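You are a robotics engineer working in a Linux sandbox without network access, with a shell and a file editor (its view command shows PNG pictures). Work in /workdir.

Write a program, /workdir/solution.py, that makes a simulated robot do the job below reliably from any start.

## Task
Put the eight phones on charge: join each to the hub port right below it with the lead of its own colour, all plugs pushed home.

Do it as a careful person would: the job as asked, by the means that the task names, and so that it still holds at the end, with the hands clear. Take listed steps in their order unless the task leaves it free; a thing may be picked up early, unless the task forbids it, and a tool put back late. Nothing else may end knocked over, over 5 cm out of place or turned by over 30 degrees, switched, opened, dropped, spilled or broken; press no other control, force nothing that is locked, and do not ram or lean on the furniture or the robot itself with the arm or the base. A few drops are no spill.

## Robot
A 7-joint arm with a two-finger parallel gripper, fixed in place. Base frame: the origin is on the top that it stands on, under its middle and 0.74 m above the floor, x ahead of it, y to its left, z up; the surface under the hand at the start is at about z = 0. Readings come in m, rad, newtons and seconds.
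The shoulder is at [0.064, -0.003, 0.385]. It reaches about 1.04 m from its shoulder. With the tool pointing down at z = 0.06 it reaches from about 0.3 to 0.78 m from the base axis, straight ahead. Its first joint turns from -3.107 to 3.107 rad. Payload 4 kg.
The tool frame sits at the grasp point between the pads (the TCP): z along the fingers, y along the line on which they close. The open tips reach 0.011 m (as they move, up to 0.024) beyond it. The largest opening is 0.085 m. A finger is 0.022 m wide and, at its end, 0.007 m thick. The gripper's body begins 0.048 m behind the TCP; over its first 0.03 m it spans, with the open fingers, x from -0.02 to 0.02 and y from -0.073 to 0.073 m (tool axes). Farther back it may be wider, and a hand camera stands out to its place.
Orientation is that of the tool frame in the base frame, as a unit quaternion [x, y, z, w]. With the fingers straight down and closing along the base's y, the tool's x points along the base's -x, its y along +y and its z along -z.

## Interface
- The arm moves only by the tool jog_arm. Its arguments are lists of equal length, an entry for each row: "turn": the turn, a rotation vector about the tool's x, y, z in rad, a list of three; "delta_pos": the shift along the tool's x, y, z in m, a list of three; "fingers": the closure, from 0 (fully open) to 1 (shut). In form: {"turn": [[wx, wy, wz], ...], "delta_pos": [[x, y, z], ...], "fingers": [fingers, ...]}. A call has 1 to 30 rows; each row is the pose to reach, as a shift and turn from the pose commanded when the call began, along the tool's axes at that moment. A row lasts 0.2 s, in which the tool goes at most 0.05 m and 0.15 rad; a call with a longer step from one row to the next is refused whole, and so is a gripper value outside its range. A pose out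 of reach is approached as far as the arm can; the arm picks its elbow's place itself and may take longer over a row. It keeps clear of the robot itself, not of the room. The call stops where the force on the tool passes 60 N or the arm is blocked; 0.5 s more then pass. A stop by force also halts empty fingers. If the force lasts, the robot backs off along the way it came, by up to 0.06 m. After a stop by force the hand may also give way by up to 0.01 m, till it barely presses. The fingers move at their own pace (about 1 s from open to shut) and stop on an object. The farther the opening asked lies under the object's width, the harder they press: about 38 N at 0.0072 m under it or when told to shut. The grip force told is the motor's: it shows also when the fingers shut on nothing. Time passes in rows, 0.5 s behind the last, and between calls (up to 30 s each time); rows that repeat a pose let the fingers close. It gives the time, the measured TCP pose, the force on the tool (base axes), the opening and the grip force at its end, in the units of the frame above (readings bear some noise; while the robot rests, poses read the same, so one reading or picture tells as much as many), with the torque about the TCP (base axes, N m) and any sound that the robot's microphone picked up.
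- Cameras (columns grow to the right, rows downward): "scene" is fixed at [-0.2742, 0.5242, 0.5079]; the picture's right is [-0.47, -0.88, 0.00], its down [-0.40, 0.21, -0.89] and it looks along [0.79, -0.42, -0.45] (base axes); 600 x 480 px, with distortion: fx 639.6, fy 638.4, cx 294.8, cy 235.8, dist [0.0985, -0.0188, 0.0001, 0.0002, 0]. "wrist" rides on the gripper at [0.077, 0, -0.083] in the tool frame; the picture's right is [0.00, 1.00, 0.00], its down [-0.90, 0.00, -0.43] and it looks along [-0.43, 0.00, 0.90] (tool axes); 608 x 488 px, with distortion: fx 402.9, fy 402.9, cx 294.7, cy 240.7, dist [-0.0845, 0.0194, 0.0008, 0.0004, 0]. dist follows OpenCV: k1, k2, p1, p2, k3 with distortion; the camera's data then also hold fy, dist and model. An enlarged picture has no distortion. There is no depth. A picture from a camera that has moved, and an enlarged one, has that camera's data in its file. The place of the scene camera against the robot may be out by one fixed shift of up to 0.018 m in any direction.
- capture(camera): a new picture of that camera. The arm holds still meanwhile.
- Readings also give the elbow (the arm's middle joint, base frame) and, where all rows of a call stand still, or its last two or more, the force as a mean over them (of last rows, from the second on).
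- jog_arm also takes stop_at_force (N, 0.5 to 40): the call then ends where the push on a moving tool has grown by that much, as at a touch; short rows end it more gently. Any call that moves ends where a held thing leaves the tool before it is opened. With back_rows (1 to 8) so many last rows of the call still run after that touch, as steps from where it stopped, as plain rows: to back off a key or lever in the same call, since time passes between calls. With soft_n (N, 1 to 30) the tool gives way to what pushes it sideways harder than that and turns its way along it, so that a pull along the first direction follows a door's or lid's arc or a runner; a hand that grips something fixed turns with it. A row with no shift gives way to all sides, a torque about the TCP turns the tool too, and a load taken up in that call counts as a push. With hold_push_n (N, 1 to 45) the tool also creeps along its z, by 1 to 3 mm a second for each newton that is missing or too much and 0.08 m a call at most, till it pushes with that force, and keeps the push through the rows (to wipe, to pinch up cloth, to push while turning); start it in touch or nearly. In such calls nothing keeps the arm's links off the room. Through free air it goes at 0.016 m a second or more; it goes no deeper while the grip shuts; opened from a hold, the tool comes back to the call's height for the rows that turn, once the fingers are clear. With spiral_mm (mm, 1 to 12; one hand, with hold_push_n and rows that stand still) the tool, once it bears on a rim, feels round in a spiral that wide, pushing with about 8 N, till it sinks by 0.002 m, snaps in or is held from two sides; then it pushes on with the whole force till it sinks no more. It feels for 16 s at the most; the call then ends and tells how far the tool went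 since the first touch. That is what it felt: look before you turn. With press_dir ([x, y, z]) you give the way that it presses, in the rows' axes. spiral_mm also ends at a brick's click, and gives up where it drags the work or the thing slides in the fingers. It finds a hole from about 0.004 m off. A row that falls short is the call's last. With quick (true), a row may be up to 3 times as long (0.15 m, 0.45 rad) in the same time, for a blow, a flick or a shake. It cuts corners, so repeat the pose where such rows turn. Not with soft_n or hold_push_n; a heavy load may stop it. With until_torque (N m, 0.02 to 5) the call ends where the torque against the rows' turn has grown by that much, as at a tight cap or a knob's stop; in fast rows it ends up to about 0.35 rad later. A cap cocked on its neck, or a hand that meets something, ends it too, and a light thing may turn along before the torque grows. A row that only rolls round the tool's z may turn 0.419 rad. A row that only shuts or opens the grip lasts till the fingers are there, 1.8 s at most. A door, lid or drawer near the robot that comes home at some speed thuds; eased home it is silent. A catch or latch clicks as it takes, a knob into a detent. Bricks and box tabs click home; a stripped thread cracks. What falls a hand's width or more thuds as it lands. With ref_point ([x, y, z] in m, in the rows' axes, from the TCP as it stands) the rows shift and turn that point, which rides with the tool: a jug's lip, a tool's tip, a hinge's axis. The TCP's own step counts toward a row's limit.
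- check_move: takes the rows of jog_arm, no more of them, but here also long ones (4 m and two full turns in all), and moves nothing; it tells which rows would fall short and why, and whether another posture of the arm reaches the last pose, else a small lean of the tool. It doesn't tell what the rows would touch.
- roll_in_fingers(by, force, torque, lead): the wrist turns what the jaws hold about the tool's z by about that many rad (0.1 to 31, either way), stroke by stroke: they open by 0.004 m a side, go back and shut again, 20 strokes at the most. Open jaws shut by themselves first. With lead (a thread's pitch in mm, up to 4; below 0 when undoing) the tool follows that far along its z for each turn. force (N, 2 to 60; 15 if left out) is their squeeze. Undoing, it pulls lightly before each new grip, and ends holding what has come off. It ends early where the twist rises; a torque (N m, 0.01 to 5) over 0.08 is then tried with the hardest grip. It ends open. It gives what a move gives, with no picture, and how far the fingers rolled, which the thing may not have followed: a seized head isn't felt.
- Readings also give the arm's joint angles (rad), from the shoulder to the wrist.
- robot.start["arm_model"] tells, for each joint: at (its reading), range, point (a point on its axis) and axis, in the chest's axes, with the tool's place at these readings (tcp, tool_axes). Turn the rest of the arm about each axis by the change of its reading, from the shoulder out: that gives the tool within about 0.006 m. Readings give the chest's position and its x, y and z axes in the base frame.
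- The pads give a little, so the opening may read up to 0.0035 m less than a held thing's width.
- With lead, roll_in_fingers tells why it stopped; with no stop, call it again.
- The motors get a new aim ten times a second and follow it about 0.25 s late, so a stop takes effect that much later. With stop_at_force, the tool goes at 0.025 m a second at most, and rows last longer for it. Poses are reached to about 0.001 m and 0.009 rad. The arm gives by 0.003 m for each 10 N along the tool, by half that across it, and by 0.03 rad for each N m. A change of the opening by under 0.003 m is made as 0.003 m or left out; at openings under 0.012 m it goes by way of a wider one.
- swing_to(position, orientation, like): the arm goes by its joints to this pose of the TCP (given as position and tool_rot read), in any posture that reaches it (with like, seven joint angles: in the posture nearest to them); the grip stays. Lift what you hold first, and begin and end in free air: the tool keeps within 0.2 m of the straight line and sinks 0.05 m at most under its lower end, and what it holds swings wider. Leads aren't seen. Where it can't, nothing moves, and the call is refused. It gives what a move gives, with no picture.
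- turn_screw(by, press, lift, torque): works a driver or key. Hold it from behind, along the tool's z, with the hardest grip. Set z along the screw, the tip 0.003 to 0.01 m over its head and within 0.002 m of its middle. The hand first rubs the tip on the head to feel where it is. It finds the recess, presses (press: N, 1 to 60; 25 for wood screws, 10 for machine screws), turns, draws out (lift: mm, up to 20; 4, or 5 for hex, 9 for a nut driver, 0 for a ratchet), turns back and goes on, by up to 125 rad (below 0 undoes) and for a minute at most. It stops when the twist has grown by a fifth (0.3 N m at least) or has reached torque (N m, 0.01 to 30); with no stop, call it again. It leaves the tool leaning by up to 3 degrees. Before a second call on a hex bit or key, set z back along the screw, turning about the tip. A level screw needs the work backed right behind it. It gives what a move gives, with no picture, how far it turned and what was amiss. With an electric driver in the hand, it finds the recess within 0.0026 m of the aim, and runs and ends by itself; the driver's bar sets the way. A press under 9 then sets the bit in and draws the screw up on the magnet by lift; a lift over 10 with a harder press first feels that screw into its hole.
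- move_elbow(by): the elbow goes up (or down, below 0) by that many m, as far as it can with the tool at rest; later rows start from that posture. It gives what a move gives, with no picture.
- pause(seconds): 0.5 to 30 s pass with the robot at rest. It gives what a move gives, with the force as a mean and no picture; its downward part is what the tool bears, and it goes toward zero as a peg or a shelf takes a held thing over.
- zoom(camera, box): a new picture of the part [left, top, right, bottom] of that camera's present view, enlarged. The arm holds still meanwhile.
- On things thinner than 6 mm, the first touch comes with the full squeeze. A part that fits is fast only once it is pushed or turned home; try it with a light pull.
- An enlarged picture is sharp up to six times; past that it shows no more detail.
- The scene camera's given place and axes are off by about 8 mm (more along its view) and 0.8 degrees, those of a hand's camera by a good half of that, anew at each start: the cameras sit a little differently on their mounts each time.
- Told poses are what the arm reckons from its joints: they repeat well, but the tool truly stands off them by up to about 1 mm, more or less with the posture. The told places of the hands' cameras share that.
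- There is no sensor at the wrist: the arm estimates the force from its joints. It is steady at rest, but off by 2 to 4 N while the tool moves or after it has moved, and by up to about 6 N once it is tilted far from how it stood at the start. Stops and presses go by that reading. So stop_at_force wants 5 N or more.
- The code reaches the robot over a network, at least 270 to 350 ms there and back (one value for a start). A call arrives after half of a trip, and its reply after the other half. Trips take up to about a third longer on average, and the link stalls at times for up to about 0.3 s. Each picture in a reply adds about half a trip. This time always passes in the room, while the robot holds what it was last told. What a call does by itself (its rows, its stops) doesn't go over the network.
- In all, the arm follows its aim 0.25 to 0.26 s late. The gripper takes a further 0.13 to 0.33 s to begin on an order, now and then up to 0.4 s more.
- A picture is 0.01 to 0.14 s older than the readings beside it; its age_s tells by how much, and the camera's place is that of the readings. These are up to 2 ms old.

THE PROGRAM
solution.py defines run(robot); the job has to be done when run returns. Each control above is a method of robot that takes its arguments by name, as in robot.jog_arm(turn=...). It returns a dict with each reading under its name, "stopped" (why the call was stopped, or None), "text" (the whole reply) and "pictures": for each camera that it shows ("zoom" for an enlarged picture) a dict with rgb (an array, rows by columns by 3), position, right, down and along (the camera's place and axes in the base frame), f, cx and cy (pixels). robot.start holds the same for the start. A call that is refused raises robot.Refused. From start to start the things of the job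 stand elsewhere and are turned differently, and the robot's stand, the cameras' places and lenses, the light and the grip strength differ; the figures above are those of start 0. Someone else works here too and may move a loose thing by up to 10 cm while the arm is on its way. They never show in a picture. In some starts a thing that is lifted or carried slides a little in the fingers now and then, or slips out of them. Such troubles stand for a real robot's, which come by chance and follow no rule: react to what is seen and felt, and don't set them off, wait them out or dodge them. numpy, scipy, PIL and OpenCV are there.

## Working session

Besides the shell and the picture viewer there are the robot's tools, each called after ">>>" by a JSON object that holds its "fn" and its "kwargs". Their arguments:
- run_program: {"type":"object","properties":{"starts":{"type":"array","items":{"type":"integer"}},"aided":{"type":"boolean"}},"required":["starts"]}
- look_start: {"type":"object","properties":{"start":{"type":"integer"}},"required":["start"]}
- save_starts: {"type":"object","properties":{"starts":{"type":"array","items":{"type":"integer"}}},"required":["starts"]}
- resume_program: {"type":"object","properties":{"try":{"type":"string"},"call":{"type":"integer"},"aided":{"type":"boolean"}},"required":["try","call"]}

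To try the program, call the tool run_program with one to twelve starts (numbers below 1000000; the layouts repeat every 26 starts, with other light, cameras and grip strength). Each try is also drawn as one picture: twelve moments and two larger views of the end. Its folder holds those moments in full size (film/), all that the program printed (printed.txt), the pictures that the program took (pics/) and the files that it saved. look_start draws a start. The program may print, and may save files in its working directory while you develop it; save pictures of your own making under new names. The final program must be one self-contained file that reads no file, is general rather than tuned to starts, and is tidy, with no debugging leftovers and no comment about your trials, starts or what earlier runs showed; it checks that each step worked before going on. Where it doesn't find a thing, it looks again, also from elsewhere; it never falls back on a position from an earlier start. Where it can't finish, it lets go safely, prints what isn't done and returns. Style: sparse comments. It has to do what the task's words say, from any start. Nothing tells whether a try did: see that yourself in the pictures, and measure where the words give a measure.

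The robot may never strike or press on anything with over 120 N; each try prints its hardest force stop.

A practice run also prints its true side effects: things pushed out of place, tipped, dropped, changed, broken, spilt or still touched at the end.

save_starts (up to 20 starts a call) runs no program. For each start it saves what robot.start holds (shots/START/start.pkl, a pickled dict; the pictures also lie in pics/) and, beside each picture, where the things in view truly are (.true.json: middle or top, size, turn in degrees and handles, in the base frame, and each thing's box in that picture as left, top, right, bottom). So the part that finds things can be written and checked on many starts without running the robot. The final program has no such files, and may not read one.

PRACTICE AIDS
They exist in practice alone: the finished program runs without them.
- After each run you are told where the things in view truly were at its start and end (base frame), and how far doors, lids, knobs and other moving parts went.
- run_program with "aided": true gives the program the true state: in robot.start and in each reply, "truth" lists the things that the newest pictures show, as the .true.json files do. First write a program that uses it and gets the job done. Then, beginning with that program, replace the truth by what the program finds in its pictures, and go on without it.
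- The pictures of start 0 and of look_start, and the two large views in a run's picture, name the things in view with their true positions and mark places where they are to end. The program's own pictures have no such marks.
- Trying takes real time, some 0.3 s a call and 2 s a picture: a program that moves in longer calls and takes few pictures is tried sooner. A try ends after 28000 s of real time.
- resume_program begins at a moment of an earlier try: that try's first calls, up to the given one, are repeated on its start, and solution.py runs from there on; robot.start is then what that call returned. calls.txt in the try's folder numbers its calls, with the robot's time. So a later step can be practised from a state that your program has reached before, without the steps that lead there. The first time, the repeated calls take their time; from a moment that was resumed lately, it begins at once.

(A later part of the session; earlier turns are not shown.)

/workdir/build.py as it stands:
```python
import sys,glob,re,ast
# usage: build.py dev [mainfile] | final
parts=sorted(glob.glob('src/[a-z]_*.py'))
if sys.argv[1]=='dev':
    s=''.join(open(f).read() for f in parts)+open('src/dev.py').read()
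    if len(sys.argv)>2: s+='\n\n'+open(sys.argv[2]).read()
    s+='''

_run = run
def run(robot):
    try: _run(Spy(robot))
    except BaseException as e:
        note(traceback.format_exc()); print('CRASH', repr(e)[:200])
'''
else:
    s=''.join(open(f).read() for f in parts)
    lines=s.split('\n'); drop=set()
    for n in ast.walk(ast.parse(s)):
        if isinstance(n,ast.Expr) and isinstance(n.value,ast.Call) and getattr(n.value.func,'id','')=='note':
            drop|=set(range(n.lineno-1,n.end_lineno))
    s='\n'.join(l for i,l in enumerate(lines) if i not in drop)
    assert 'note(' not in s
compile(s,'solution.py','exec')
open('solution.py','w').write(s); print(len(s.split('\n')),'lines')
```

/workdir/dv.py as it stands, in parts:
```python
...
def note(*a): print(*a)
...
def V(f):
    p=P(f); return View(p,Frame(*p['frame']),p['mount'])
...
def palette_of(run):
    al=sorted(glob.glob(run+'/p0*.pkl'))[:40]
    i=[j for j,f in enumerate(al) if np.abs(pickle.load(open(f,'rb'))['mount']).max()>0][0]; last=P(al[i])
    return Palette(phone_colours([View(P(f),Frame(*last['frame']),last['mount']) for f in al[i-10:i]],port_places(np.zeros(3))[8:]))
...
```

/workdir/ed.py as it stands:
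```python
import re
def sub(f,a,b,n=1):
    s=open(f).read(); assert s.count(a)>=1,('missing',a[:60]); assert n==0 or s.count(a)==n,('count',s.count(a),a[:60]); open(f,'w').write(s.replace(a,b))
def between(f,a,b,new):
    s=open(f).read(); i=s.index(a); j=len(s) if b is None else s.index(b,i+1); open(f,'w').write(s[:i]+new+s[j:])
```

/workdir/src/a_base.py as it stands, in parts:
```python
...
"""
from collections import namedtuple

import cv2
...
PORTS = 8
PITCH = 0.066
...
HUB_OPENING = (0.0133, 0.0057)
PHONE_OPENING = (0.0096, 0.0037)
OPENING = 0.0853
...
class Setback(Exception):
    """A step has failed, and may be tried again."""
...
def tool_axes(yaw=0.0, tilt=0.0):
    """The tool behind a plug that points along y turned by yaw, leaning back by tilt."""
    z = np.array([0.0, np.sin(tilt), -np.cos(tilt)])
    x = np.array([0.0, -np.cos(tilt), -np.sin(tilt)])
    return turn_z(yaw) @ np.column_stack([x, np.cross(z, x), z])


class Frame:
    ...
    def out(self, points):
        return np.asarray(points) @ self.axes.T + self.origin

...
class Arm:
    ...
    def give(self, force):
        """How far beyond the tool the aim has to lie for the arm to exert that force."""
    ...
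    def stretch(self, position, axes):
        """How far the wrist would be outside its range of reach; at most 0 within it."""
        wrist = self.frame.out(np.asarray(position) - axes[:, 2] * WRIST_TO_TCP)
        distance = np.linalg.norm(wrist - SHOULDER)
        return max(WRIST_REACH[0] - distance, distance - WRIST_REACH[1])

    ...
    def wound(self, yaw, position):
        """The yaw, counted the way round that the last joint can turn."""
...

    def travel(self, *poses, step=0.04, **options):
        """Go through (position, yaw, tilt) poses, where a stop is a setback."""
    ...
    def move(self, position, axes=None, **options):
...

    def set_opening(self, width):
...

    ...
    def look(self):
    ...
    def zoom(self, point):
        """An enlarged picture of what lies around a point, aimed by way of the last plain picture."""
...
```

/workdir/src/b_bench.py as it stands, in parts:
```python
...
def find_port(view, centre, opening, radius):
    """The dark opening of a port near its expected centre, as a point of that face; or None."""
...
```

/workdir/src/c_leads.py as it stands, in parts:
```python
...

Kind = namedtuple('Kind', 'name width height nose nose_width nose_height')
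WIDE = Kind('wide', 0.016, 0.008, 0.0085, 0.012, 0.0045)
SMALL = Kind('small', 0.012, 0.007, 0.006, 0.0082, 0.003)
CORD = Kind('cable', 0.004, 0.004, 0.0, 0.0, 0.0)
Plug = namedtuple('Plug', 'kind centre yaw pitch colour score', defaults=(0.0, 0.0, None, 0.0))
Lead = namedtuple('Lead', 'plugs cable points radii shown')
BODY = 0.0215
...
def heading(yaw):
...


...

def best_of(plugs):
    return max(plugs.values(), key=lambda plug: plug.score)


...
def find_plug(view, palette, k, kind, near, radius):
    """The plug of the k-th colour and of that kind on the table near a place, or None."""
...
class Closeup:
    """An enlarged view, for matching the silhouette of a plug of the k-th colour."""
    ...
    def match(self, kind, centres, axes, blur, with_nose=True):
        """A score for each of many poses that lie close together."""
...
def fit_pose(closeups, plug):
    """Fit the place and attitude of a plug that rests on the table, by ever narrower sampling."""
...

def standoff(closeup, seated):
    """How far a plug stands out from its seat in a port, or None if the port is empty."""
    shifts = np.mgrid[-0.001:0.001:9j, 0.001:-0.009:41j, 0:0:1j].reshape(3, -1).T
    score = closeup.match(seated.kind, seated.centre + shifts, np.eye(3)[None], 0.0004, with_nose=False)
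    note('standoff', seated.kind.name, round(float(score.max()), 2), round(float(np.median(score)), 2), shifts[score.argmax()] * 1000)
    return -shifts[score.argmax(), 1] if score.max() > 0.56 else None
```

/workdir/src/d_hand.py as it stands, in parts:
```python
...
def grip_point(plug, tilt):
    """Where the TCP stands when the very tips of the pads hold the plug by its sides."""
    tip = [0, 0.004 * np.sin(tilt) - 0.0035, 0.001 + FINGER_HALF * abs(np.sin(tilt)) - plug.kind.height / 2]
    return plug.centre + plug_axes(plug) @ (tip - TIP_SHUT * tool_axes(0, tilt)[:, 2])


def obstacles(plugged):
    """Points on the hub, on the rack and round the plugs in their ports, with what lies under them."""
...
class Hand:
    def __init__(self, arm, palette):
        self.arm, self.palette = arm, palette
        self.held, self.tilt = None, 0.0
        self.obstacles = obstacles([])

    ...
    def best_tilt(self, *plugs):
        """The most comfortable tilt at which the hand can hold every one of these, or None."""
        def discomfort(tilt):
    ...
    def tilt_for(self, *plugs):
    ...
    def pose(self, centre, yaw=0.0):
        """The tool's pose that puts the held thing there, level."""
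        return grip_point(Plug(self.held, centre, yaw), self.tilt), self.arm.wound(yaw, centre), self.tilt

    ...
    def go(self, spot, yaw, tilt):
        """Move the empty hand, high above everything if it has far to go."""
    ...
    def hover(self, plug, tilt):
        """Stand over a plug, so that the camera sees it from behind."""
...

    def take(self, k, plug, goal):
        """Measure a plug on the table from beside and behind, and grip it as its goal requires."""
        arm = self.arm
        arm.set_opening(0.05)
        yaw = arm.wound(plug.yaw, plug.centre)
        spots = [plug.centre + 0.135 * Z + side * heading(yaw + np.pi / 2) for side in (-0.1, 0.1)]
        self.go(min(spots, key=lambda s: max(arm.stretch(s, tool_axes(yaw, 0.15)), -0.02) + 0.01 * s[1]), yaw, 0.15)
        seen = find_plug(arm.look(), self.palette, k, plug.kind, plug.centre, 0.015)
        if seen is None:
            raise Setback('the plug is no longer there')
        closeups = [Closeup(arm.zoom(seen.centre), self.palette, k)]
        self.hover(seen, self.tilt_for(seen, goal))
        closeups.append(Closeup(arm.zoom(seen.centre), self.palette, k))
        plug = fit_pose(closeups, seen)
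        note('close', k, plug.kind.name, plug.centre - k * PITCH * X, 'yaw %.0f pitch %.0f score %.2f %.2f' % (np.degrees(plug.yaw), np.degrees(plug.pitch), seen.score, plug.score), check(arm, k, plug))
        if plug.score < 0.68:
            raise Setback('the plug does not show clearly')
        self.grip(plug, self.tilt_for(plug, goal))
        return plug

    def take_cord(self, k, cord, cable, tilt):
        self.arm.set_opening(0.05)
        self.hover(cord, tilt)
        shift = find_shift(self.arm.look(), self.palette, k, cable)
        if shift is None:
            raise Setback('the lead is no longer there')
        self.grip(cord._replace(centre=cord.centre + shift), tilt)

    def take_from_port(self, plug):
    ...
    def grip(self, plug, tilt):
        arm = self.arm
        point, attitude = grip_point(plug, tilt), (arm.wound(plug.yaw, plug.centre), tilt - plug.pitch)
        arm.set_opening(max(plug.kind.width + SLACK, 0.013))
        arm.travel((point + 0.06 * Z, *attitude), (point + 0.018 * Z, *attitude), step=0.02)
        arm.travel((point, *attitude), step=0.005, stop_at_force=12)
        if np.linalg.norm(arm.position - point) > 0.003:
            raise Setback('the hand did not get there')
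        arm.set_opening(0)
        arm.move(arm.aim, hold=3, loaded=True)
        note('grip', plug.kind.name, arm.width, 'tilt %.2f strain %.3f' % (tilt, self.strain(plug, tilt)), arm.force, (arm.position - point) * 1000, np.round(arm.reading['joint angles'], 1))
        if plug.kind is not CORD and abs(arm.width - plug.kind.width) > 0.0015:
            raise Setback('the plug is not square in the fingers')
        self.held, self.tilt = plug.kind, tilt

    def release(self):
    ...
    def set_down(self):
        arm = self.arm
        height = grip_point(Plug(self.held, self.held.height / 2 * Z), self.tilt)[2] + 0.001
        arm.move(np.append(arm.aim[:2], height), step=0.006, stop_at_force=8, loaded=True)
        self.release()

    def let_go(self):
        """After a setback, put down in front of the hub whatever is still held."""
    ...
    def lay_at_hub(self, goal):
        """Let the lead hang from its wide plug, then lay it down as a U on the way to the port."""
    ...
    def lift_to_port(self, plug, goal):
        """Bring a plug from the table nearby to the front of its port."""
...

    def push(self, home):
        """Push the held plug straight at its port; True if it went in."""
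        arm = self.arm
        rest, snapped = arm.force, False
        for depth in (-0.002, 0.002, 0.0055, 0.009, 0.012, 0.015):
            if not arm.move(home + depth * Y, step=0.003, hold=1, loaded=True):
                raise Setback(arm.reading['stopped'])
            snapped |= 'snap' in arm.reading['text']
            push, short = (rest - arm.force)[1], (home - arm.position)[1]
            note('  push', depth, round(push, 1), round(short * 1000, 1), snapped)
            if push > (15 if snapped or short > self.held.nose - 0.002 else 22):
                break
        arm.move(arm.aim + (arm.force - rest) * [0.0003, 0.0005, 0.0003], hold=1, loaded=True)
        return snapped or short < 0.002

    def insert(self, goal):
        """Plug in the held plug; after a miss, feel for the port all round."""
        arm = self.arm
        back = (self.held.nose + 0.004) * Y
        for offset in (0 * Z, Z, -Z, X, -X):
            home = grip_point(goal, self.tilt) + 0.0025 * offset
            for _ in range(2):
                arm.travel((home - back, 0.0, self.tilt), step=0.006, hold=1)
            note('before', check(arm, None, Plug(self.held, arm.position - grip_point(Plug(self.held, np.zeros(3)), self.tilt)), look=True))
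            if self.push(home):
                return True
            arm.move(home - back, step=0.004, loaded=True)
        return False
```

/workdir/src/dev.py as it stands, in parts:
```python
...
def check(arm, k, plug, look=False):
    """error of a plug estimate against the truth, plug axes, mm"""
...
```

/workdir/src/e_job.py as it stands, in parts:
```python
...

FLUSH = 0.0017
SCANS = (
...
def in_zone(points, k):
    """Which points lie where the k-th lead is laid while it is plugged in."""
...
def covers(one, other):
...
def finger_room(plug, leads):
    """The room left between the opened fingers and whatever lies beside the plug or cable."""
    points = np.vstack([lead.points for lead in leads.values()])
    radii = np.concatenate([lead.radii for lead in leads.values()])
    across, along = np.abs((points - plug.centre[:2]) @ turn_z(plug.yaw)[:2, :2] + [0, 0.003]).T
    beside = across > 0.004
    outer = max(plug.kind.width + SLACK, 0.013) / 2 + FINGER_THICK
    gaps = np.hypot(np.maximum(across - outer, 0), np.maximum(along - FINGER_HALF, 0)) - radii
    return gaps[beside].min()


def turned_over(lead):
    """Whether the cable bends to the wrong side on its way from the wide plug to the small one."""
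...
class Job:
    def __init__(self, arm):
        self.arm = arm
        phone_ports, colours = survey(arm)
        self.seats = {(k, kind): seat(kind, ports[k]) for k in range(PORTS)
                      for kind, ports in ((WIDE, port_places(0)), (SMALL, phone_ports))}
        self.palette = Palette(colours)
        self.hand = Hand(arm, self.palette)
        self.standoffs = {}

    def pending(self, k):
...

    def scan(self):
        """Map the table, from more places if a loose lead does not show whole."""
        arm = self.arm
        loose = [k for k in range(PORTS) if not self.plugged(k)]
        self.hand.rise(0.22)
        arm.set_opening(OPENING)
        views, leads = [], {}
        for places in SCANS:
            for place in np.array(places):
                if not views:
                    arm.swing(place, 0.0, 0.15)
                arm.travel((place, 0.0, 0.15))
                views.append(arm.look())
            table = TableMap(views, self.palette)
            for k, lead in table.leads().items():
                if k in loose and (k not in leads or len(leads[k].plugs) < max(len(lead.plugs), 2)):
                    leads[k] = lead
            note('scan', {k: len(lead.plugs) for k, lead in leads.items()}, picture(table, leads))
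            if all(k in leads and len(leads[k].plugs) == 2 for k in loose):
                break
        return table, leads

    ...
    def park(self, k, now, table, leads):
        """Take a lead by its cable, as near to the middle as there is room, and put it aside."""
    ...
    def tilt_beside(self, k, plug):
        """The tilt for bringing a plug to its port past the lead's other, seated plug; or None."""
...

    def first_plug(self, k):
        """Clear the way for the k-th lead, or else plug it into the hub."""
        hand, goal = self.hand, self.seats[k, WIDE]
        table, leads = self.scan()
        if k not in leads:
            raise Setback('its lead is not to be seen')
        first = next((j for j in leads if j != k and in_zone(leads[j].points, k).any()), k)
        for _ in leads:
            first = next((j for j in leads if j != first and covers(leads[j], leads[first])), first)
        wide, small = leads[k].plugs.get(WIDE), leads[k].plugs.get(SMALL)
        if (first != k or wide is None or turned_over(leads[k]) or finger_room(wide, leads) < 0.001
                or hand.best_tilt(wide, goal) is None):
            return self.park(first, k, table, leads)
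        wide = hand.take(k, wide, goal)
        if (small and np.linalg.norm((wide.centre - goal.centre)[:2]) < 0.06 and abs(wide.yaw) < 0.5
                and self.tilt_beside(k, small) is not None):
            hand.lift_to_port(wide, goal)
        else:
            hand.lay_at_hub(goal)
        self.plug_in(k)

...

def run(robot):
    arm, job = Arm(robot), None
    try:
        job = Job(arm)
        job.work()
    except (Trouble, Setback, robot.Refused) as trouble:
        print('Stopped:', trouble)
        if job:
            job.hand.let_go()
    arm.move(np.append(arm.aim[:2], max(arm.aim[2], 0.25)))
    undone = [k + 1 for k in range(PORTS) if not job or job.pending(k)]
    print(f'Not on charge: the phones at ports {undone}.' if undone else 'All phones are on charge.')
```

View /workdir/v/m.jpg

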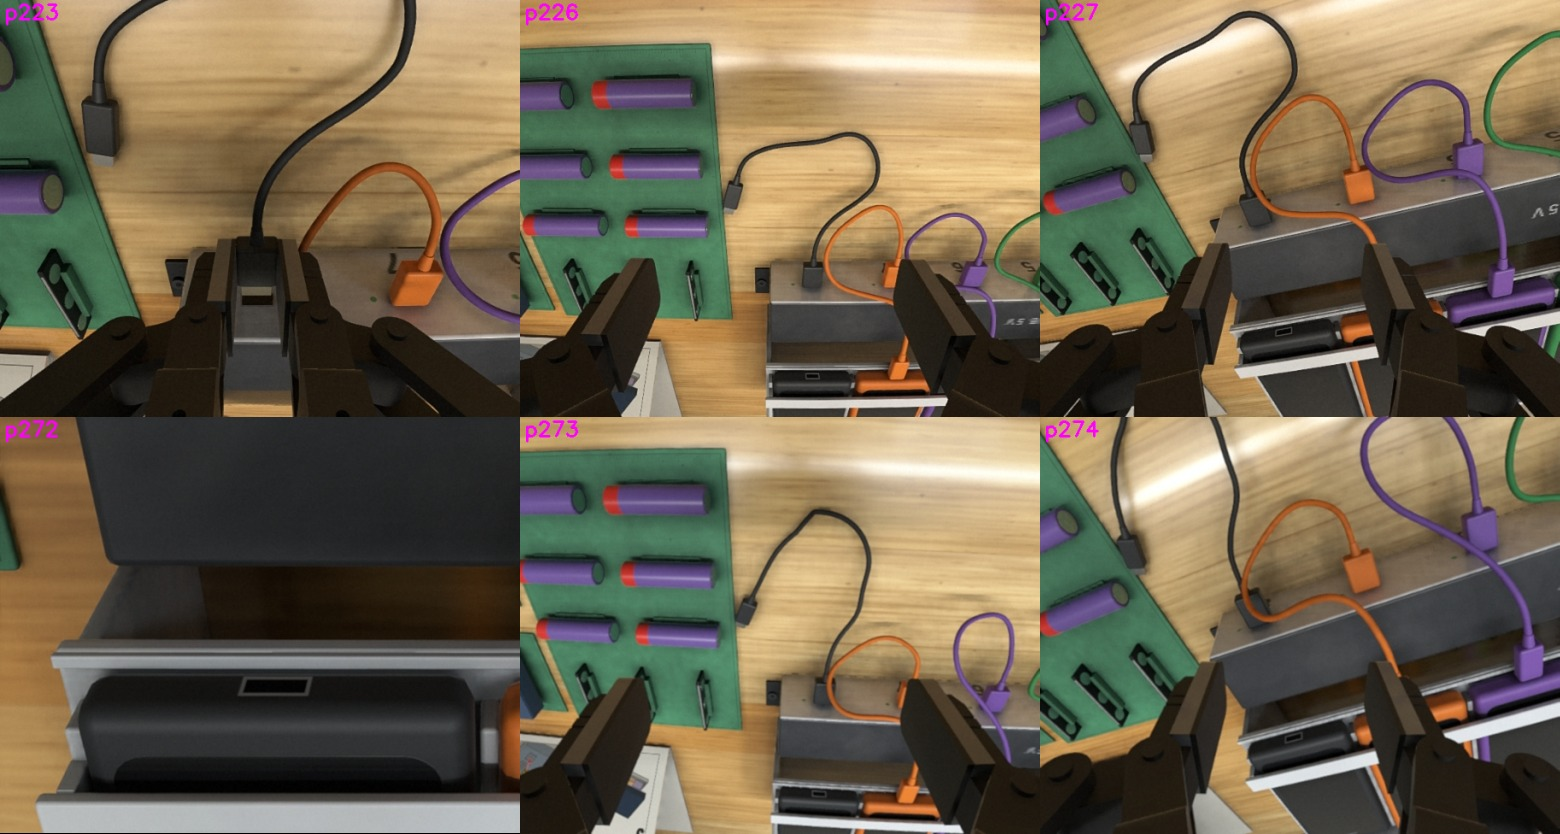

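```bash
cd /workdir && python3 - <<'E'
import sys; sys.path.insert(0,'/workdir')
from ed import *
f='src/c_leads.py'
sub(f,"""Kind = namedtuple('Kind', 'name width height nose nose_width nose_height')
WIDE = Kind('wide', 0.016, 0.008, 0.0085, 0.012, 0.0045)
SMALL = Kind('small', 0.012, 0.007, 0.006, 0.0082, 0.003)
CORD = Kind('cable', 0.004, 0.004, 0.0, 0.0, 0.0)
""","""Kind = namedtuple('Kind', 'name width height nose nose_width nose_height opening')
WIDE = Kind('wide', 0.016, 0.008, 0.0085, 0.012, 0.0045, HUB_OPENING)
SMALL = Kind('small', 0.012, 0.007, 0.006, 0.0082, 0.003, PHONE_OPENING)
CORD = Kind('cable', 0.004, 0.004, 0.0, 0.0, 0.0, None)
""")
between(f,"def standoff(",None,'''def standoff(closeup, seated):
    """How far a plug stands out from its seat in a port, or None if the port is empty."""
    shifts = np.mgrid[-0.002:0.002:17j, 0.002:-0.009:45j, 0:0:1j].reshape(3, -1).T
    score = closeup.match(seated.kind, seated.centre + shifts, np.eye(3)[None], 0.0004, with_nose=False)
    gaping = find_port(closeup.view, mouth(seated), seated.kind.opening, 0.003) is not None
    note('standoff', seated.kind.name, round(float(score.max()), 2), round(float(np.median(score)), 2), shifts[score.argmax()] * 1000, gaping)
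    return None if gaping or score.max() < 0.53 else -shifts[score.argmax(), 1]
''')
sub(f,"def best_of(plugs):",'''def mouth(plug):
    return plug.centre + BODY / 2 * heading(plug.yaw)


def best_of(plugs):''')
f='src/d_hand.py'
sub(f,"0.004 * np.sin(tilt) - 0.0035","0.004 * np.sin(tilt) - 0.0052")
sub(f,"self.held, self.tilt = None, 0.0\n","self.held, self.tilt, self.offset = None, 0.0, np.zeros(3)\n")
sub(f,"return grip_point(Plug(self.held, centre, yaw), self.tilt), self.arm.wound(yaw, centre), self.tilt",
      "return centre - tool_axes(yaw, self.tilt) @ self.offset, self.arm.wound(yaw, centre), self.tilt")
between(f,"    def take(self, k, plug, goal):","    def take_cord",'''    def take(self, k, plug, goal):
        """Measure a plug on the table from beside and behind, and grip it as its goal requires."""
        arm = self.arm
        arm.set_opening(0.05)
        yaw = arm.wound(plug.yaw, plug.centre)
        spots = [plug.centre + 0.135 * Z + side * heading(yaw + np.pi / 2) for side in (-0.1, 0.1)]
        self.go(min(spots, key=lambda s: max(arm.stretch(s, tool_axes(yaw, 0.15)), -0.02) + 0.01 * s[1]), yaw, 0.15)
        seen = find_plug(arm.look(), self.palette, k, plug.kind, plug.centre, 0.015)
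        closeups = [Closeup(arm.zoom((seen or plug).centre), self.palette, k)]
        plug = best_pose(closeups, [seen, plug] if seen else [plug])
        note('side', bool(seen), plug.score)
        if plug.score < 0.7:
            raise Setback('the plug is no longer there')
        self.hover(plug, self.tilt_for(plug, goal))
        closeups.append(Closeup(arm.zoom(plug.centre), self.palette, k))
        plug = fit_pose(closeups, plug)
        note('close', k, plug.kind.name, plug.centre - k * PITCH * X, 'yaw %.0f pitch %.0f score %.2f' % (np.degrees(plug.yaw), np.degrees(plug.pitch), plug.score), check(arm, k, plug))
        if plug.score < 0.78:
            raise Setback('the plug does not show clearly')
        self.grip(plug, self.tilt_for(plug, goal))
        return plug

''')
sub(f,"        self.held, self.tilt = plug.kind, tilt\n","""        self.held, self.tilt = plug.kind, arm.tilt + plug.pitch
        self.offset = (plug.centre - arm.position) @ arm.axes * [1, 0, 1]
""")
sub(f,"height = grip_point(Plug(self.held, self.held.height / 2 * Z), self.tilt)[2] + 0.001","height = self.pose(self.held.height / 2 * Z)[0][2] + 0.001")
between(f,"    def push(self, home):",None,'''    def push(self, home):
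        """Push the held plug straight at its port, ever harder; True if it went in."""
        arm, nose = self.arm, self.held.nose
        rest, snapped, short = arm.force, False, (home - arm.position)[1]
        for force in (5, 9, 13, 17, 21, 25, 28):
            aim = home - np.clip(short - 0.002, 0, nose - 0.002) * Y + arm.give(force * Y)
            if not arm.move(aim, step=0.003, hold=1, loaded=True):
                raise Setback(arm.reading['stopped'])
            snapped |= 'snap' in arm.reading['text']
            push, short = (rest - arm.force)[1], (home - arm.position)[1]
            note('  push', force, round(push, 1), round(short * 1000, 1), snapped, np.round((arm.position - home)[::2] * 1000, 1), np.round((rest - arm.force)[::2], 1))
            if push > 15 and not 0.001 < short < nose - 0.001:
                break
        arm.move(arm.position, step=0.004, hold=1, loaded=True)
        return snapped or short < 0.0015 or 'snap' in arm.reading['text']

    def insert(self, goal):
        """Sight the port past the held plug and plug it in; after a miss, feel all round."""
        arm, nose = self.arm, self.held.nose
        home = self.pose(goal.centre)[0]
        arm.travel((home - (nose + 0.012) * Y, 0.0, self.tilt), step=0.006, hold=1)
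        port = find_port(arm.zoom(mouth(goal)), mouth(goal), goal.kind.opening, 0.004)
        note('sight', None if port is None else np.round((port - mouth(goal)) * 1000, 1), self.tilt)
        if port is not None:
            home += (port - mouth(goal)) * [1, 0, 0]
        for offset in (0 * Z, Z, -Z, X, -X):
            front = home + 0.0025 * offset - (nose + 0.004) * Y
            for _ in range(2):
                arm.travel((front, 0.0, self.tilt), step=0.006, hold=1)
            note('before', check(arm, None, Plug(self.held, arm.position + arm.axes @ self.offset), look=True))
            if self.push(home + 0.0025 * offset):
                return True
            arm.move(front, step=0.004, loaded=True)
        return False
''')
f='src/c_leads.py'
sub(f,"def standoff(",'''def best_pose(closeups, guesses):
    """The best fit from any of the guesses, taken either way round."""
    best = guesses[0]._replace(score=0.0)
    for turn, guess in product((0, np.pi), guesses):
        if best.score < 0.92:
            best = max(best, fit_pose(closeups, guess._replace(yaw=guess.yaw + turn)), key=lambda plug: plug.score)
    return best


def standoff(''')
sub('src/a_base.py',"from collections import namedtuple\n","from collections import Counter, namedtuple\nfrom itertools import product\n")
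f='src/e_job.py'
sub(f,"FLUSH = 0.0017","FLUSH = 0.0009")
sub(f,"return gaps[beside].min()","return gaps[beside].min(initial=1.0)")
between(f,"        self.standoffs = {}\n","    def scan",'''        self.standoffs, self.presses = {}, Counter()

    def pending(self, k):
        """The plugs not yet home. One that two firm pushes have not moved gets a wider margin."""
        return [kind for kind in (WIDE, SMALL)
                if self.standoffs.get((k, kind), np.inf) > FLUSH * (2 if self.presses[k, kind] > 1 else 1)]

    def plugged(self, k):
        return [kind for kind in (WIDE, SMALL) if (k, kind) in self.standoffs]

    def inspect(self, k):
        """See whether the plugs put into the k-th pair of ports are there, and how far they stand out."""
        arm = self.arm
        for kind in self.plugged(k):
            goal, spot = self.seats[k, kind], np.array([k * PITCH - 0.04, 0.03, 0.16])
            arm.set_opening(OPENING)
            if np.linalg.norm(arm.aim - spot) > 0.005:
                self.hand.go(spot, 0.0, 0.15)
            self.standoffs[k, kind] = standoff(Closeup(arm.zoom(goal.centre), self.palette, k), goal)
            if self.standoffs[k, kind] is None:
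                del self.standoffs[k, kind], self.presses[k, kind]
        self.hand.obstacles = obstacles([self.seats[key] for key in self.standoffs if key[0] != k])
        note('inspect', k, [round(float(self.standoffs.get((k, kind), -1)) * 1000, 1) for kind in (WIDE, SMALL)])

''')
between(f,"    def first_plug(self, k):","def run(robot)",'''    def first_plug(self, k, misses):
        """Clear the way for the k-th lead, or else plug it into the hub."""
        hand, goal = self.hand, self.seats[k, WIDE]
        table, leads = self.scan()
        if k not in leads:
            raise Setback('its lead is not to be seen')
        first = next((j for j in leads if j != k and in_zone(leads[j].points, k).any()), k)
        for _ in leads:
            first = next((j for j in leads if j != first and covers(leads[j], leads[first])), first)
        wide, small = leads[k].plugs.get(WIDE), leads[k].plugs.get(SMALL)
        if (first != k or wide is None or turned_over(leads[k]) or finger_room(wide, leads) < 0.001
                or hand.best_tilt(wide, goal) is None or misses % 3 == 2):
            return self.park(first, k, table, leads)
        wide = hand.take(k, wide, goal)
        if (small and np.linalg.norm((wide.centre - goal.centre)[:2]) < 0.06 and abs(wide.yaw) < 0.5
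                and self.tilt_beside(k, small) is not None):
            hand.lift_to_port(wide, goal)
        else:
            hand.lay_at_hub(goal)
        self.plug_in(k)

    def second_plug(self, k, kind):
        """Plug in the free end of a lead; if that cannot be got at, pull the other end out again."""
        arm, hand, goal = self.arm, self.hand, self.seats[k, kind]
        near = np.array([k * PITCH + 0.05, -0.075, 0.0])
        arm.set_opening(OPENING)
        for offset, yaw in (([-0.02, -0.04, 0.16], 0.0), ([0.02, -0.12, 0.17], 0.2), ([-0.06, -0.02, 0.15], -0.3),
                            ([0.06, -0.02, 0.15], 0.0)):
            hand.go(near + offset, yaw, 0.1)
            plug = find_plug(arm.look(), self.palette, k, kind, near, 0.12)
            if plug:
                break
        if plug is None or self.tilt_beside(k, plug) is None:
            note('EV cannot', plug and (plug.centre - k * PITCH * X, round(plug.yaw, 2)))
            return self.unplug(k, self.plugged(k)[0])
        hand.obstacles = obstacles([self.seats[key] for key in self.standoffs])
        hand.lift_to_port(hand.take(k, plug, goal), goal)
        self.plug_in(k)

    def take_plugged(self, k, kind):
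        goal = self.seats[k, kind]
        self.hand.take_from_port(goal._replace(centre=goal.centre - self.standoffs[k, kind] * Y))

    def unplug(self, k, kind):
        note('EV unplug')
        self.take_plugged(k, kind)
        self.hand.let_go()
        self.inspect(k)

    def plug_in(self, k):
        hand, kind = self.hand, self.hand.held
        self.standoffs[k, kind] = kind.nose
        if not hand.insert(self.seats[k, kind]):
            raise Setback('the plug did not go in')
        hand.release()
        self.inspect(k)

    def press_home(self, k, kind):
        note('EV press')
        self.presses[k, kind] += 1
        self.take_plugged(k, kind)
        self.hand.push(self.hand.pose(self.seats[k, kind].centre)[0])
        self.hand.release()
        self.inspect(k)

    def step(self, k, misses):
        """Do the next thing that the k-th lead needs, after so many setbacks in a row."""
        kind, plugged = self.pending(k)[0], self.plugged(k)
        if not plugged:
            self.first_plug(k, misses)
        elif kind in plugged and self.presses[k, kind] < 3:
            self.press_home(k, kind)
        elif kind in plugged:
            self.unplug(k, kind)
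        elif misses % 3 == 2:
            self.unplug(k, plugged[0])
        else:
            self.second_plug(k, kind)

    def connect(self, k):
        """Work on the k-th lead until both its plugs are seen to be home, or setbacks abound."""
        misses = 0
        for turn in range(24):
            try:
                if misses or not turn:
                    self.inspect(k)
                if not self.pending(k) or misses > 5:
                    return
                self.step(k, misses)
                misses = 0
            except (Setback, ValueError, self.arm.robot.Refused) as setback:
                note('SETBACK', k, setback, traceback.format_exc() if isinstance(setback, ValueError) else '')
                misses += 1
                self.hand.let_go()

    def work(self):
        """Go round the phones until a look at all the plugs finds nothing left to do."""
        for _ in range(3):
            for k in filter(self.pending, range(PORTS)):
                note('=== port', k, self.arm.reading['clock'])
                self.connect(k)
            for k in reversed(range(PORTS)):
                self.inspect(k)
            if not any(map(self.pending, range(PORTS))):
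                return


''')
E
cat > t17.py <<'E'
from dv import *
import re
# single side close-up fits, both ways round, on run 030
for d in sorted(glob.glob('runs/030_*')):
    pal=palette_of(d); out=[]
    for l in open(d+'/log.txt'):
        m=re.match(r'\[(\d+)\|(\d+)\] close (\d) (\w+) \[(.*?)\] yaw (\S+) pitch (\S+) score (\S+) (\S+)',l)
        if not m: continue
        n,k=int(m[2]),int(m[3]); kind=WIDE if m[4]=='wide' else SMALL
        if k not in (3,7) : continue
        c=np.array(m[5].split(),float)+k*PITCH*X; p=Plug(kind,c+[.001,-.001,0],np.radians(float(m[6]))+.05)
        cl=[Closeup(V(d+'/p%03d.pkl'%(n-1)),pal,k)]; t=time.time()
        a=fit_pose(cl,p); b=fit_pose(cl,p._replace(yaw=p.yaw+np.pi))
        out.append('%d%s %s %.2f/%.2f'%(k,m[4][0],m[9],a.score,b.score))
    print(d[9:],' | '.join(out),round(time.time()-t,1))
E
python3 t17.py
```

```text
start10 3w 0.93 0.95/0.75 | 3s 0.97 0.93/0.76 | 7w 1.10 1.09/0.85 | 7s 1.09 1.07/0.91 0.1
start13 3w 0.94 0.93/0.75 | 3s 1.00 0.97/0.79 | 7w 1.04 1.01/0.76 | 7s 1.02 1.03/0.86 0.1
start14 3w 0.94 0.91/0.70 | 3s 0.96 0.95/0.78 | 7w 1.03 0.98/0.73 0.1
start15 3w 0.87 0.93/0.75 | 3s 0.94 0.94/0.79 | 7w 0.72 0.81/1.05 0.1
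start16 3w 0.94 0.93/0.74 | 3s 0.91 0.94/0.80 | 7w 1.04 1.03/0.82 | 7s 1.03 1.03/0.84 0.1
start6 3w 0.89 0.93/0.70 | 3s 0.96 0.95/0.79 | 7w 0.88 0.92/0.79 | 7w 0.85 0.89/0.67 | 7s 1.01 1.02/0.84 | 7w 0.85 0.94/0.76 | 7w 0.96 1.01/0.79 | 7s 0.95 0.93/0.75 0.1
start7 3w 0.88 0.90/0.71 | 3s 0.95 0.94/0.76 | 7w 1.02 1.06/0.82 | 7s 1.02 1.00/0.81 0.1
start9 3w 0.93 0.92/0.68 | 3s 0.98 0.93/0.78 | 7w 1.02 1.04/0.81 0.1
```

```bash
cd /workdir && python3 - <<'E'
import sys; sys.path.insert(0,'/workdir')
from ed import *
between('src/c_leads.py',"def best_pose(","def standoff(","")
sub('src/a_base.py',"from itertools import product\n","")
sub('src/d_hand.py',"""        seen = find_plug(arm.look(), self.palette, k, plug.kind, plug.centre, 0.015)
        closeups = [Closeup(arm.zoom((seen or plug).centre), self.palette, k)]
        plug = best_pose(closeups, [seen, plug] if seen else [plug])
        note('side', bool(seen), plug.score)
        if plug.score < 0.7:""","""        seen = find_plug(arm.look(), self.palette, k, plug.kind, plug.centre, 0.015) or plug
        closeups = [Closeup(arm.zoom(seen.centre), self.palette, k)]
        note('side', seen is not plug)
        plug = max((fit_pose(closeups, guess._replace(yaw=guess.yaw + turn))
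                    for guess in (seen, plug) for turn in (0, np.pi)), key=lambda fit: fit.score)
        note('side', plug.score)
        if plug.score < 0.75:""")
E
cat lg.py; python3 build.py dev
```

```text
import sys,glob,re
# brief digest of runs: lg.py [runprefix]
pre=sys.argv[1] if len(sys.argv)>1 else sorted(glob.glob('runs/*'))[-1].split('/')[1][:3]
for d in sorted(glob.glob('runs/%s_*'%pre),key=lambda d:int(d.split('start')[1])):
    L=open(d+'/log.txt').read().split('\n'); out=[]
    for l in L:
        m=re.match(r'\[(\d+)\|(\d+)\] +(.*)',l)
        if not m:
            if l and not l.startswith(' '): out.append('\n   '+l[:150])
            continue
        c,p,t=m.groups()
        if t.startswith('=== port'): out.append(' |%s:'%t.split()[2])
        elif t.startswith('park'): out.append(' '+t.split()[2][0]+t.split()[1])
        elif t.startswith('!'):
            if "['heard: snap']" in t and 'None' in t: out.append('*')
            elif 'changed by as much' in t: out.append('~')
            else: out.append(' {%s|%s %s}'%(c,p,re.sub(r'jog_arm|stopped in row|None','',t)[1:90].strip()))
        elif t.startswith('SETBACK'): out.append(' <%s|%s %s>'%(c,p,t[10:40]))
        elif t.startswith('before TRUE'):
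            v=[float(x) for x in re.findall(r'-?\d+\.?\d*',t)]
            if abs(v[0])>1.5 or abs(v[1])>1.6 or abs(v[2])>1.4 or abs(v[4]-90)>2: out.append(' (%s x%.1f y%.1f z%.1f t%d)'%(p,v[0],v[1],v[2],v[4]))
        elif t.startswith('push -0.002'): out.append('.')
        elif t.startswith('EV'): out.append(' [%s|%s %s]'%(c,p,t[3:80]))
    print(d[5:], re.findall(r'\[(\d+\|\d+)\]',' '.join(L))[-1], ''.join(out))
1459 lines
```

```bash
cd /workdir && sed -i "s/t.startswith('push -0.002')/t.startswith('push 5 ')/" lg.py
```

```text
(no output)
```

>>> {"fn": "run_program", "kwargs": {"starts": [6,14,15,17,18,19,22,24], "aided": true}}

```text
start 6: the program ran to its end; ended at 1235 s after 729 calls; force stops 0; side effects: none; picture: runs/032_start6/film.png
truly, at the start (base frame, m): red charging lead middle [0.366, 0.109, 0.002]; wide red plug middle [0.34, 0.177, 0.004], turned 7.0 degrees; small red plug middle [0.374, 0.18, 0.004], turned 7.0 degrees; yellow charging lead middle [0.56, 0.192, 0.002]; wide yellow plug middle [0.54, 0.261, 0.004], turned 3.0 degrees; small yellow plug middle [0.574, 0.262, 0.004], turned 3.0 degrees; blue charging lead middle [0.284, 0.113, 0.002]; wide blue plug middle [0.271, 0.184, 0.004], turned -3.0 degrees; small blue plug middle [0.305, 0.181, 0.004], turned -3.0 degrees; white charging lead middle [0.41, 0.192, 0.002]; wide white plug middle [0.406, 0.264, 0.004], turned -10.0 degrees; small white plug middle [0.439, 0.257, 0.004], turned -10.0 degrees; green charging lead middle [0.679, 0.102, 0.002]; wide green plug middle [0.678, 0.174, 0.004], turned -13.0 degrees; small green plug middle [0.711, 0.165, 0.004], turned -13.0 degrees; purple charging lead middle [0.803, 0.137, 0.002]
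truly, at the end (base frame, m): red charging lead middle [0.32, 0.271, 0.046]; wide red plug middle [0.297, 0.292, 0.032], turned 0.0 degrees; small red plug middle [0.298, 0.345, 0.079], turned 0.0 degrees; yellow charging lead middle [0.389, 0.279, 0.036]; wide yellow plug middle [0.363, 0.292, 0.032], turned 0.0 degrees; small yellow plug middle [0.363, 0.345, 0.079], turned 0.0 degrees; blue charging lead middle [0.451, 0.27, 0.047]; wide blue plug middle [0.429, 0.292, 0.032], turned 0.0 degrees; small blue plug middle [0.429, 0.345, 0.079], turned 0.0 degrees; white charging lead middle [0.518, 0.273, 0.044]; wide white plug middle [0.495, 0.292, 0.032], turned 0.0 degrees; small white plug middle [0.495, 0.345, 0.079], turned 0.0 degrees; green charging lead middle [0.584, 0.273, 0.043]; wide green plug middle [0.561, 0.292, 0.032], turned 0.0 degrees; small green plug middle [0.561, 0.345, 0.079], turned 0.0 degrees; purple charging lead middle [0.647, 0.261, 0.045]
All phones are on charge.

start 14: the program ran to its end; ended at 1260 s after 805 calls; force stops 0; side effects: none; picture: runs/032_start14/film.png
truly, at the start (base frame, m): red charging lead middle [0.292, 0.198, 0.002]; wide red plug middle [0.287, 0.269, 0.004], turned -9.0 degrees; small red plug middle [0.32, 0.263, 0.004], turned -9.0 degrees; yellow charging lead middle [0.511, 0.212, 0.002]; wide yellow plug middle [0.494, 0.282, 0.004], turned 0.0 degrees; small yellow plug middle [0.528, 0.281, 0.004], turned 0.0 degrees; blue charging lead middle [0.221, 0.131, 0.002]; wide blue plug middle [0.206, 0.202, 0.004], turned -1.0 degrees; small blue plug middle [0.24, 0.2, 0.004], turned -1.0 degrees; white charging lead middle [0.36, 0.194, 0.002]; wide white plug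 middle [0.358, 0.266, 0.004], turned -12.0 degrees; small white plug middle [0.391, 0.258, 0.004], turned -12.0 degrees; green charging lead middle [0.622, 0.167, 0.002]; wide green plug middle [0.64, 0.237, 0.004], turned -27.0 degrees; small green plug middle [0.669, 0.221, 0.004], turned -27.0 degrees; purple charging lead middle [0.708, 0.228, 0.002]
truly, at the end (base frame, m): red charging lead middle [0.275, 0.339, 0.063]; wide red plug middle [0.247, 0.342, 0.033], turned 0.0 degrees; small red plug middle [0.247, 0.395, 0.079], turned 0.0 degrees; yellow charging lead middle [0.336, 0.323, 0.044]; wide yellow plug middle [0.313, 0.341, 0.032], turned 0.0 degrees; small yellow plug middle [0.314, 0.395, 0.079], turned 0.0 degrees; blue charging lead middle [0.4, 0.322, 0.047]; wide blue plug middle [0.379, 0.342, 0.032], turned 0.0 degrees; small blue plug middle [0.379, 0.395, 0.079], turned 0.0 degrees; white charging lead middle [0.469, 0.316, 0.047]; wide white plug middle [0.445, 0.342, 0.032], turned 0.0 degrees; small white plug middle [0.445, 0.395, 0.079], turned 0.0 degrees; green charging lead middle [0.534, 0.321, 0.046]; wide green plug middle [0.511, 0.342, 0.032], turned 0.0 degrees; small green plug middle [0.511, 0.395, 0.079], turned 0.0 degrees; purple charging lead middle [0.6, 0.324, 0.044]
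All phones are on charge.

start 15: the program ran to its end; ended at 1213 s after 770 calls; force stops 0; side effects: none; picture: runs/032_start15/film.png
truly, at the start (base frame, m): red charging lead middle [0.296, 0.166, 0.003]; wide red plug middle [0.292, 0.238, 0.005], turned -9.0 degrees; small red plug middle [0.32, 0.231, 0.004], turned -7.0 degrees; yellow charging lead middle [0.495, 0.24, 0.002]; wide yellow plug middle [0.499, 0.312, 0.004], turned -17.0 degrees; small yellow plug middle [0.531, 0.301, 0.004], turned -17.0 degrees; blue charging lead middle [0.212, 0.232, 0.002]; wide blue plug middle [0.205, 0.304, 0.004], turned -7.0 degrees; small blue plug middle [0.238, 0.298, 0.004], turned -7.0 degrees; white charging lead middle [0.294, 0.234, 0.002]; wide white plug middle [0.285, 0.304, 0.004], turned -7.0 degrees; small white plug middle [0.32, 0.302, 0.004], turned -8.0 degrees; green charging lead middle [0.645, 0.226, 0.002]; wide green plug middle [0.635, 0.298, 0.004], turned -5.0 degrees; small green plug middle [0.669, 0.294, 0.004], turned -5.0 degrees; purple charging lead middle [0.733, 0.122, 0.002]
truly, at the end (base frame, m): red charging lead middle [0.271, 0.325, 0.044]; wide red plug middle [0.247, 0.342, 0.032], turned 0.0 degrees; small red plug middle [0.247, 0.395, 0.079], turned 0.0 degrees; yellow charging lead middle [0.338, 0.316, 0.043]; wide yellow plug middle [0.313, 0.342, 0.032], turned 0.0 degrees; small yellow plug middle [0.313, 0.395, 0.079], turned 0.0 degrees; blue charging lead middle [0.402, 0.321, 0.047]; wide blue plug middle [0.379, 0.342, 0.033], turned 0.0 degrees; small blue plug middle [0.379, 0.395, 0.079], turned 0.0 degrees; white charging lead middle [0.469, 0.324, 0.044];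 wide white plug middle [0.445, 0.342, 0.032], turned 0.0 degrees; small white plug middle [0.445, 0.395, 0.079], turned 0.0 degrees; green charging lead middle [0.533, 0.323, 0.044]; wide green plug middle [0.511, 0.342, 0.032], turned 0.0 degrees; small green plug middle [0.51, 0.395, 0.079], turned 0.0 degrees; purple charging lead middle [0.6, 0.325, 0.046]
All phones are on charge.

start 17: the program ran to its end; ended at 1093 s after 675 calls; force stops 0; side effects: none; picture: runs/032_start17/film.png
truly, at the start (base frame, m): red charging lead middle [0.342, 0.189, 0.002]; wide red plug middle [0.331, 0.261, 0.004], turned -4.0 degrees; small red plug middle [0.365, 0.257, 0.004], turned -4.0 degrees; yellow charging lead middle [0.575, 0.166, 0.002]; wide yellow plug middle [0.544, 0.231, 0.004], turned 12.0 degrees; small yellow plug middle [0.577, 0.237, 0.004], turned 12.0 degrees; blue charging lead middle [0.265, 0.242, 0.002]; wide blue plug middle [0.25, 0.313, 0.004], turned -2.0 degrees; small blue plug middle [0.284, 0.311, 0.004], turned -2.0 degrees; white charging lead middle [0.449, 0.143, 0.002]; wide white plug middle [0.421, 0.21, 0.004], turned 9.0 degrees; small white plug middle [0.455, 0.214, 0.004], turned 9.0 degrees; green charging lead middle [0.7, 0.136, 0.002]; wide green plug middle [0.675, 0.204, 0.004], turned 7.0 degrees; small green plug middle [0.709, 0.207, 0.004], turned 7.0 degrees; purple charging lead middle [0.745, 0.237, 0.002]
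truly, at the end (base frame, m): red charging lead middle [0.32, 0.322, 0.048]; wide red plug middle [0.297, 0.342, 0.032], turned 0.0 degrees; small red plug middle [0.297, 0.395, 0.079], turned 0.0 degrees; yellow charging lead middle [0.386, 0.329, 0.048]; wide yellow plug middle [0.363, 0.342, 0.032], turned 0.0 degrees; small yellow plug middle [0.363, 0.395, 0.079], turned 0.0 degrees; blue charging lead middle [0.453, 0.324, 0.045]; wide blue plug middle [0.429, 0.342, 0.032], turned 0.0 degrees; small blue plug middle [0.429, 0.395, 0.079], turned 0.0 degrees; white charging lead middle [0.517, 0.322, 0.044]; wide white plug middle [0.495, 0.342, 0.032], turned 0.0 degrees; small white plug middle [0.495, 0.395, 0.079], turned 0.0 degrees; green charging lead middle [0.585, 0.326, 0.045]; wide green plug middle [0.561, 0.342, 0.032], turned 0.0 degrees; small green plug middle [0.561, 0.395, 0.079], turned 0.0 degrees; purple charging lead middle [0.649, 0.323, 0.044]
All phones are on charge.

start 18: the program ran to its end; ended at 1506 s after 896 calls; force stops 0; side effects: none; picture: runs/032_start18/film.png
truly, at the start (base frame, m): red charging lead middle [0.273, -0.075, 0.002]; wide red plug middle [0.311, -0.013, 0.004], turned -45.0 degrees; small red plug middle [0.334, -0.039, 0.004], turned -45.0 degrees; yellow charging lead middle [0.467, -0.209, 0.002]; wide yellow plug middle [0.49, -0.141, 0.004], turned -33.0 degrees; small yellow plug middle [0.518, -0.16, 0.004], turned -33.0 degrees; blue charging lead middle [0.176, -0.046, 0.002]; wide blue plug middle [0.234, -0.002, 0.004], turned -66.0 degrees; small blue plug middle [0.246, -0.034, 0.004], turned -66.0 degrees; white charging lead middle [0.344, -0.068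, 0.002]; wide white plug middle [0.375, -0.002, 0.004], turned -41.0 degrees; small white plug middle [0.4, -0.025, 0.004], turned -41.0 degrees; green charging lead middle [0.492, -0.351, 0.003]; wide green plug middle [0.525, -0.285, 0.004], turned -39.0 degrees; small green plug middle [0.549, -0.308, 0.004], turned -39.0 degrees; purple charging lead middle [0.514, -0.431, 0.002]
truly, at the end (base frame, m): red charging lead middle [0.345, 0.035, 0.047]; wide red plug middle [0.346, 0.067, 0.032], turned -45.0 degrees; small red plug middle [0.384, 0.105, 0.079], turned -45.0 degrees; yellow charging lead middle [0.399, -0.006, 0.042]; wide yellow plug middle [0.393, 0.02, 0.032], turned -45.0 degrees; small yellow plug middle [0.43, 0.058, 0.079], turned -45.0 degrees; blue charging lead middle [0.439, -0.058, 0.049]; wide blue plug middle [0.439, -0.026, 0.032], turned -45.0 degrees; small blue plug middle [0.477, 0.011, 0.079], turned -45.0 degrees; white charging lead middle [0.495, -0.108, 0.048]; wide white plug middle [0.486, -0.073, 0.032], turned -45.0 degrees; small white plug middle [0.524, -0.036, 0.079], turned -45.0 degrees; green charging lead middle [0.539, -0.149, 0.046]; wide green plug middle [0.533, -0.12, 0.032], turned -45.0 degrees; small green plug middle [0.57, -0.082, 0.079], turned -45.0 degrees; purple charging lead middle [0.59, -0.198, 0.049]
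All phones are on charge.

start 19: the program ran to its end; ended at 1527 s after 925 calls; force stops 0; side effects: none; picture: runs/032_start19/film.png
truly, at the start (base frame, m): red charging lead middle [0.356, 0.153, 0.003]; wide red plug middle [0.325, 0.216, 0.004], turned 14.0 degrees; small red plug middle [0.351, 0.225, 0.004], turned 17.0 degrees; yellow charging lead middle [0.559, 0.232, 0.002]; wide yellow plug middle [0.544, 0.303, 0.004], turned -2.0 degrees; small yellow plug middle [0.578, 0.301, 0.004], turned -2.0 degrees; blue charging lead middle [0.355, 0.239, 0.004]; wide blue plug middle [0.31, 0.297, 0.004], turned 27.0 degrees; small blue plug middle [0.337, 0.305, 0.004], turned 28.0 degrees; white charging lead middle [0.401, 0.233, 0.005]; wide white plug middle [0.383, 0.298, 0.004], turned -2.0 degrees; small white plug middle [0.413, 0.306, 0.004], turned 4.0 degrees; green charging lead middle [0.688, 0.145, 0.002]; wide green plug middle [0.685, 0.217, 0.004], turned -11.0 degrees; small green plug middle [0.718, 0.209, 0.004], turned -11.0 degrees; purple charging lead middle [0.783, 0.184, 0.002]
truly, at the end (base frame, m): red charging lead middle [0.321, 0.321, 0.048]; wide red plug middle [0.297, 0.342, 0.032], turned 0.0 degrees; small red plug middle [0.298, 0.395, 0.079], turned 0.0 degrees; yellow charging lead middle [0.386, 0.323, 0.044]; wide yellow plug middle [0.363, 0.342, 0.032], turned 0.0 degrees; small yellow plug middle [0.363, 0.395, 0.079], turned 0.0 degrees; blue charging lead middle [0.448, 0.31, 0.05]; wide blue plug middle [0.429, 0.342, 0.032], turned 0.0 degrees; small blue plug middle [0.429, 0.395, 0.079], turned 0.0 degrees; white charging lead middle [0.523, 0.258, 0.003]; wide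 white plug middle [0.494, 0.302, 0.006], turned -1.0 degrees; small white plug middle [0.499, 0.334, 0.004], turned 33.0 degrees; green charging lead middle [0.583, 0.319, 0.046]; wide green plug middle [0.561, 0.342, 0.032], turned 0.0 degrees; small green plug middle [0.561, 0.395, 0.079], turned 0.0 degrees; purple charging lead middle [0.65, 0.319, 0.046]
Not on charge: the phones at ports [4].

start 22: the program ran to its end; ended at 1508 s after 929 calls; force stops 0; side effects: none; picture: runs/032_start22/film.png
truly, at the start (base frame, m): red charging lead middle [0.377, 0.148, 0.002]; wide red plug middle [0.338, 0.209, 0.004], turned 19.0 degrees; small red plug middle [0.371, 0.219, 0.004], turned 19.0 degrees; yellow charging lead middle [0.584, 0.235, 0.002]; wide yellow plug middle [0.549, 0.299, 0.004], turned 15.0 degrees; small yellow plug middle [0.582, 0.306, 0.004], turned 15.0 degrees; blue charging lead middle [0.318, 0.227, 0.002]; wide blue plug middle [0.296, 0.283, 0.004], turned 31.0 degrees; small blue plug middle [0.326, 0.299, 0.004], turned 31.0 degrees; white charging lead middle [0.395, 0.215, 0.002]; wide white plug middle [0.381, 0.288, 0.004], turned -21.0 degrees; small white plug middle [0.413, 0.275, 0.004], turned -21.0 degrees; green charging lead middle [0.684, 0.143, 0.002]; wide green plug middle [0.669, 0.214, 0.004], turned -1.0 degrees; small green plug middle [0.703, 0.212, 0.004], turned -1.0 degrees; purple charging lead middle [0.768, 0.233, 0.002]
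truly, at the end (base frame, m): red charging lead middle [0.316, 0.31, 0.051]; wide red plug middle [0.297, 0.342, 0.032], turned 0.0 degrees; small red plug middle [0.297, 0.395, 0.079], turned 0.0 degrees; yellow charging lead middle [0.386, 0.323, 0.044]; wide yellow plug middle [0.363, 0.342, 0.032], turned 0.0 degrees; small yellow plug middle [0.364, 0.395, 0.079], turned 0.0 degrees; blue charging lead middle [0.407, 0.313, 0.056]; wide blue plug middle [0.429, 0.342, 0.032], turned 0.0 degrees; small blue plug middle [0.429, 0.395, 0.079], turned 0.0 degrees; white charging lead middle [0.534, 0.336, 0.048]; wide white plug middle [0.495, 0.342, 0.032], turned 0.0 degrees; small white plug middle [0.495, 0.395, 0.079], turned 0.0 degrees; green charging lead middle [0.584, 0.323, 0.045]; wide green plug middle [0.561, 0.342, 0.032], turned 0.0 degrees; small green plug middle [0.56, 0.395, 0.079], turned 0.0 degrees; purple charging lead middle [0.65, 0.324, 0.044]
All phones are on charge.

start 24: the program ran to its end; ended at 2816 s after 1772 calls; force stops 0; side effects: none; picture: runs/032_start24/film.png
truly, at the start (base frame, m): red charging lead middle [0.326, 0.208, 0.002]; wide red plug middle [0.288, 0.269, 0.004], turned 19.0 degrees; small red plug middle [0.32, 0.279, 0.004], turned 19.0 degrees; yellow charging lead middle [0.534, 0.208, 0.002]; wide yellow plug middle [0.499, 0.272, 0.004], turned 15.0 degrees; small yellow plug middle [0.532, 0.279, 0.004], turned 15.0 degrees; blue charging lead middle [0.239, 0.174, 0.002]; wide blue plug middle [0.213, 0.241, 0.004], turned 9.0 degrees; small blue plug middle [0.246, 0.245, 0.004], turned 8.0 degrees; white charging lead middle [0.38, 0.207, 0.002]; wide white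 plug middle [0.357, 0.276, 0.004], turned 5.0 degrees; small white plug middle [0.391, 0.278, 0.004], turned 5.0 degrees; green charging lead middle [0.653, 0.158, 0.002]; wide green plug middle [0.648, 0.23, 0.004], turned -10.0 degrees; small green plug middle [0.682, 0.223, 0.004], turned -10.0 degrees; purple charging lead middle [0.743, 0.192, 0.002]
truly, at the end (base frame, m): red charging lead middle [0.271, 0.322, 0.047]; wide red plug middle [0.247, 0.342, 0.032], turned 0.0 degrees; small red plug middle [0.247, 0.395, 0.079], turned 0.0 degrees; yellow charging lead middle [0.336, 0.323, 0.044]; wide yellow plug middle [0.313, 0.342, 0.032], turned 0.0 degrees; small yellow plug middle [0.313, 0.395, 0.079], turned 0.0 degrees; blue charging lead middle [0.403, 0.321, 0.058]; wide blue plug middle [0.379, 0.342, 0.032], turned 0.0 degrees; small blue plug middle [0.38, 0.395, 0.079], turned 0.0 degrees; white charging lead middle [0.469, 0.323, 0.045]; wide white plug middle [0.445, 0.342, 0.032], turned 0.0 degrees; small white plug middle [0.445, 0.395, 0.079], turned 0.0 degrees; green charging lead middle [0.536, 0.327, 0.046]; wide green plug middle [0.511, 0.342, 0.032], turned 0.0 degrees; small green plug middle [0.511, 0.395, 0.079], turned 0.0 degrees; purple charging lead middle [0.597, 0.31, 0.055]
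All phones are on charge.
```

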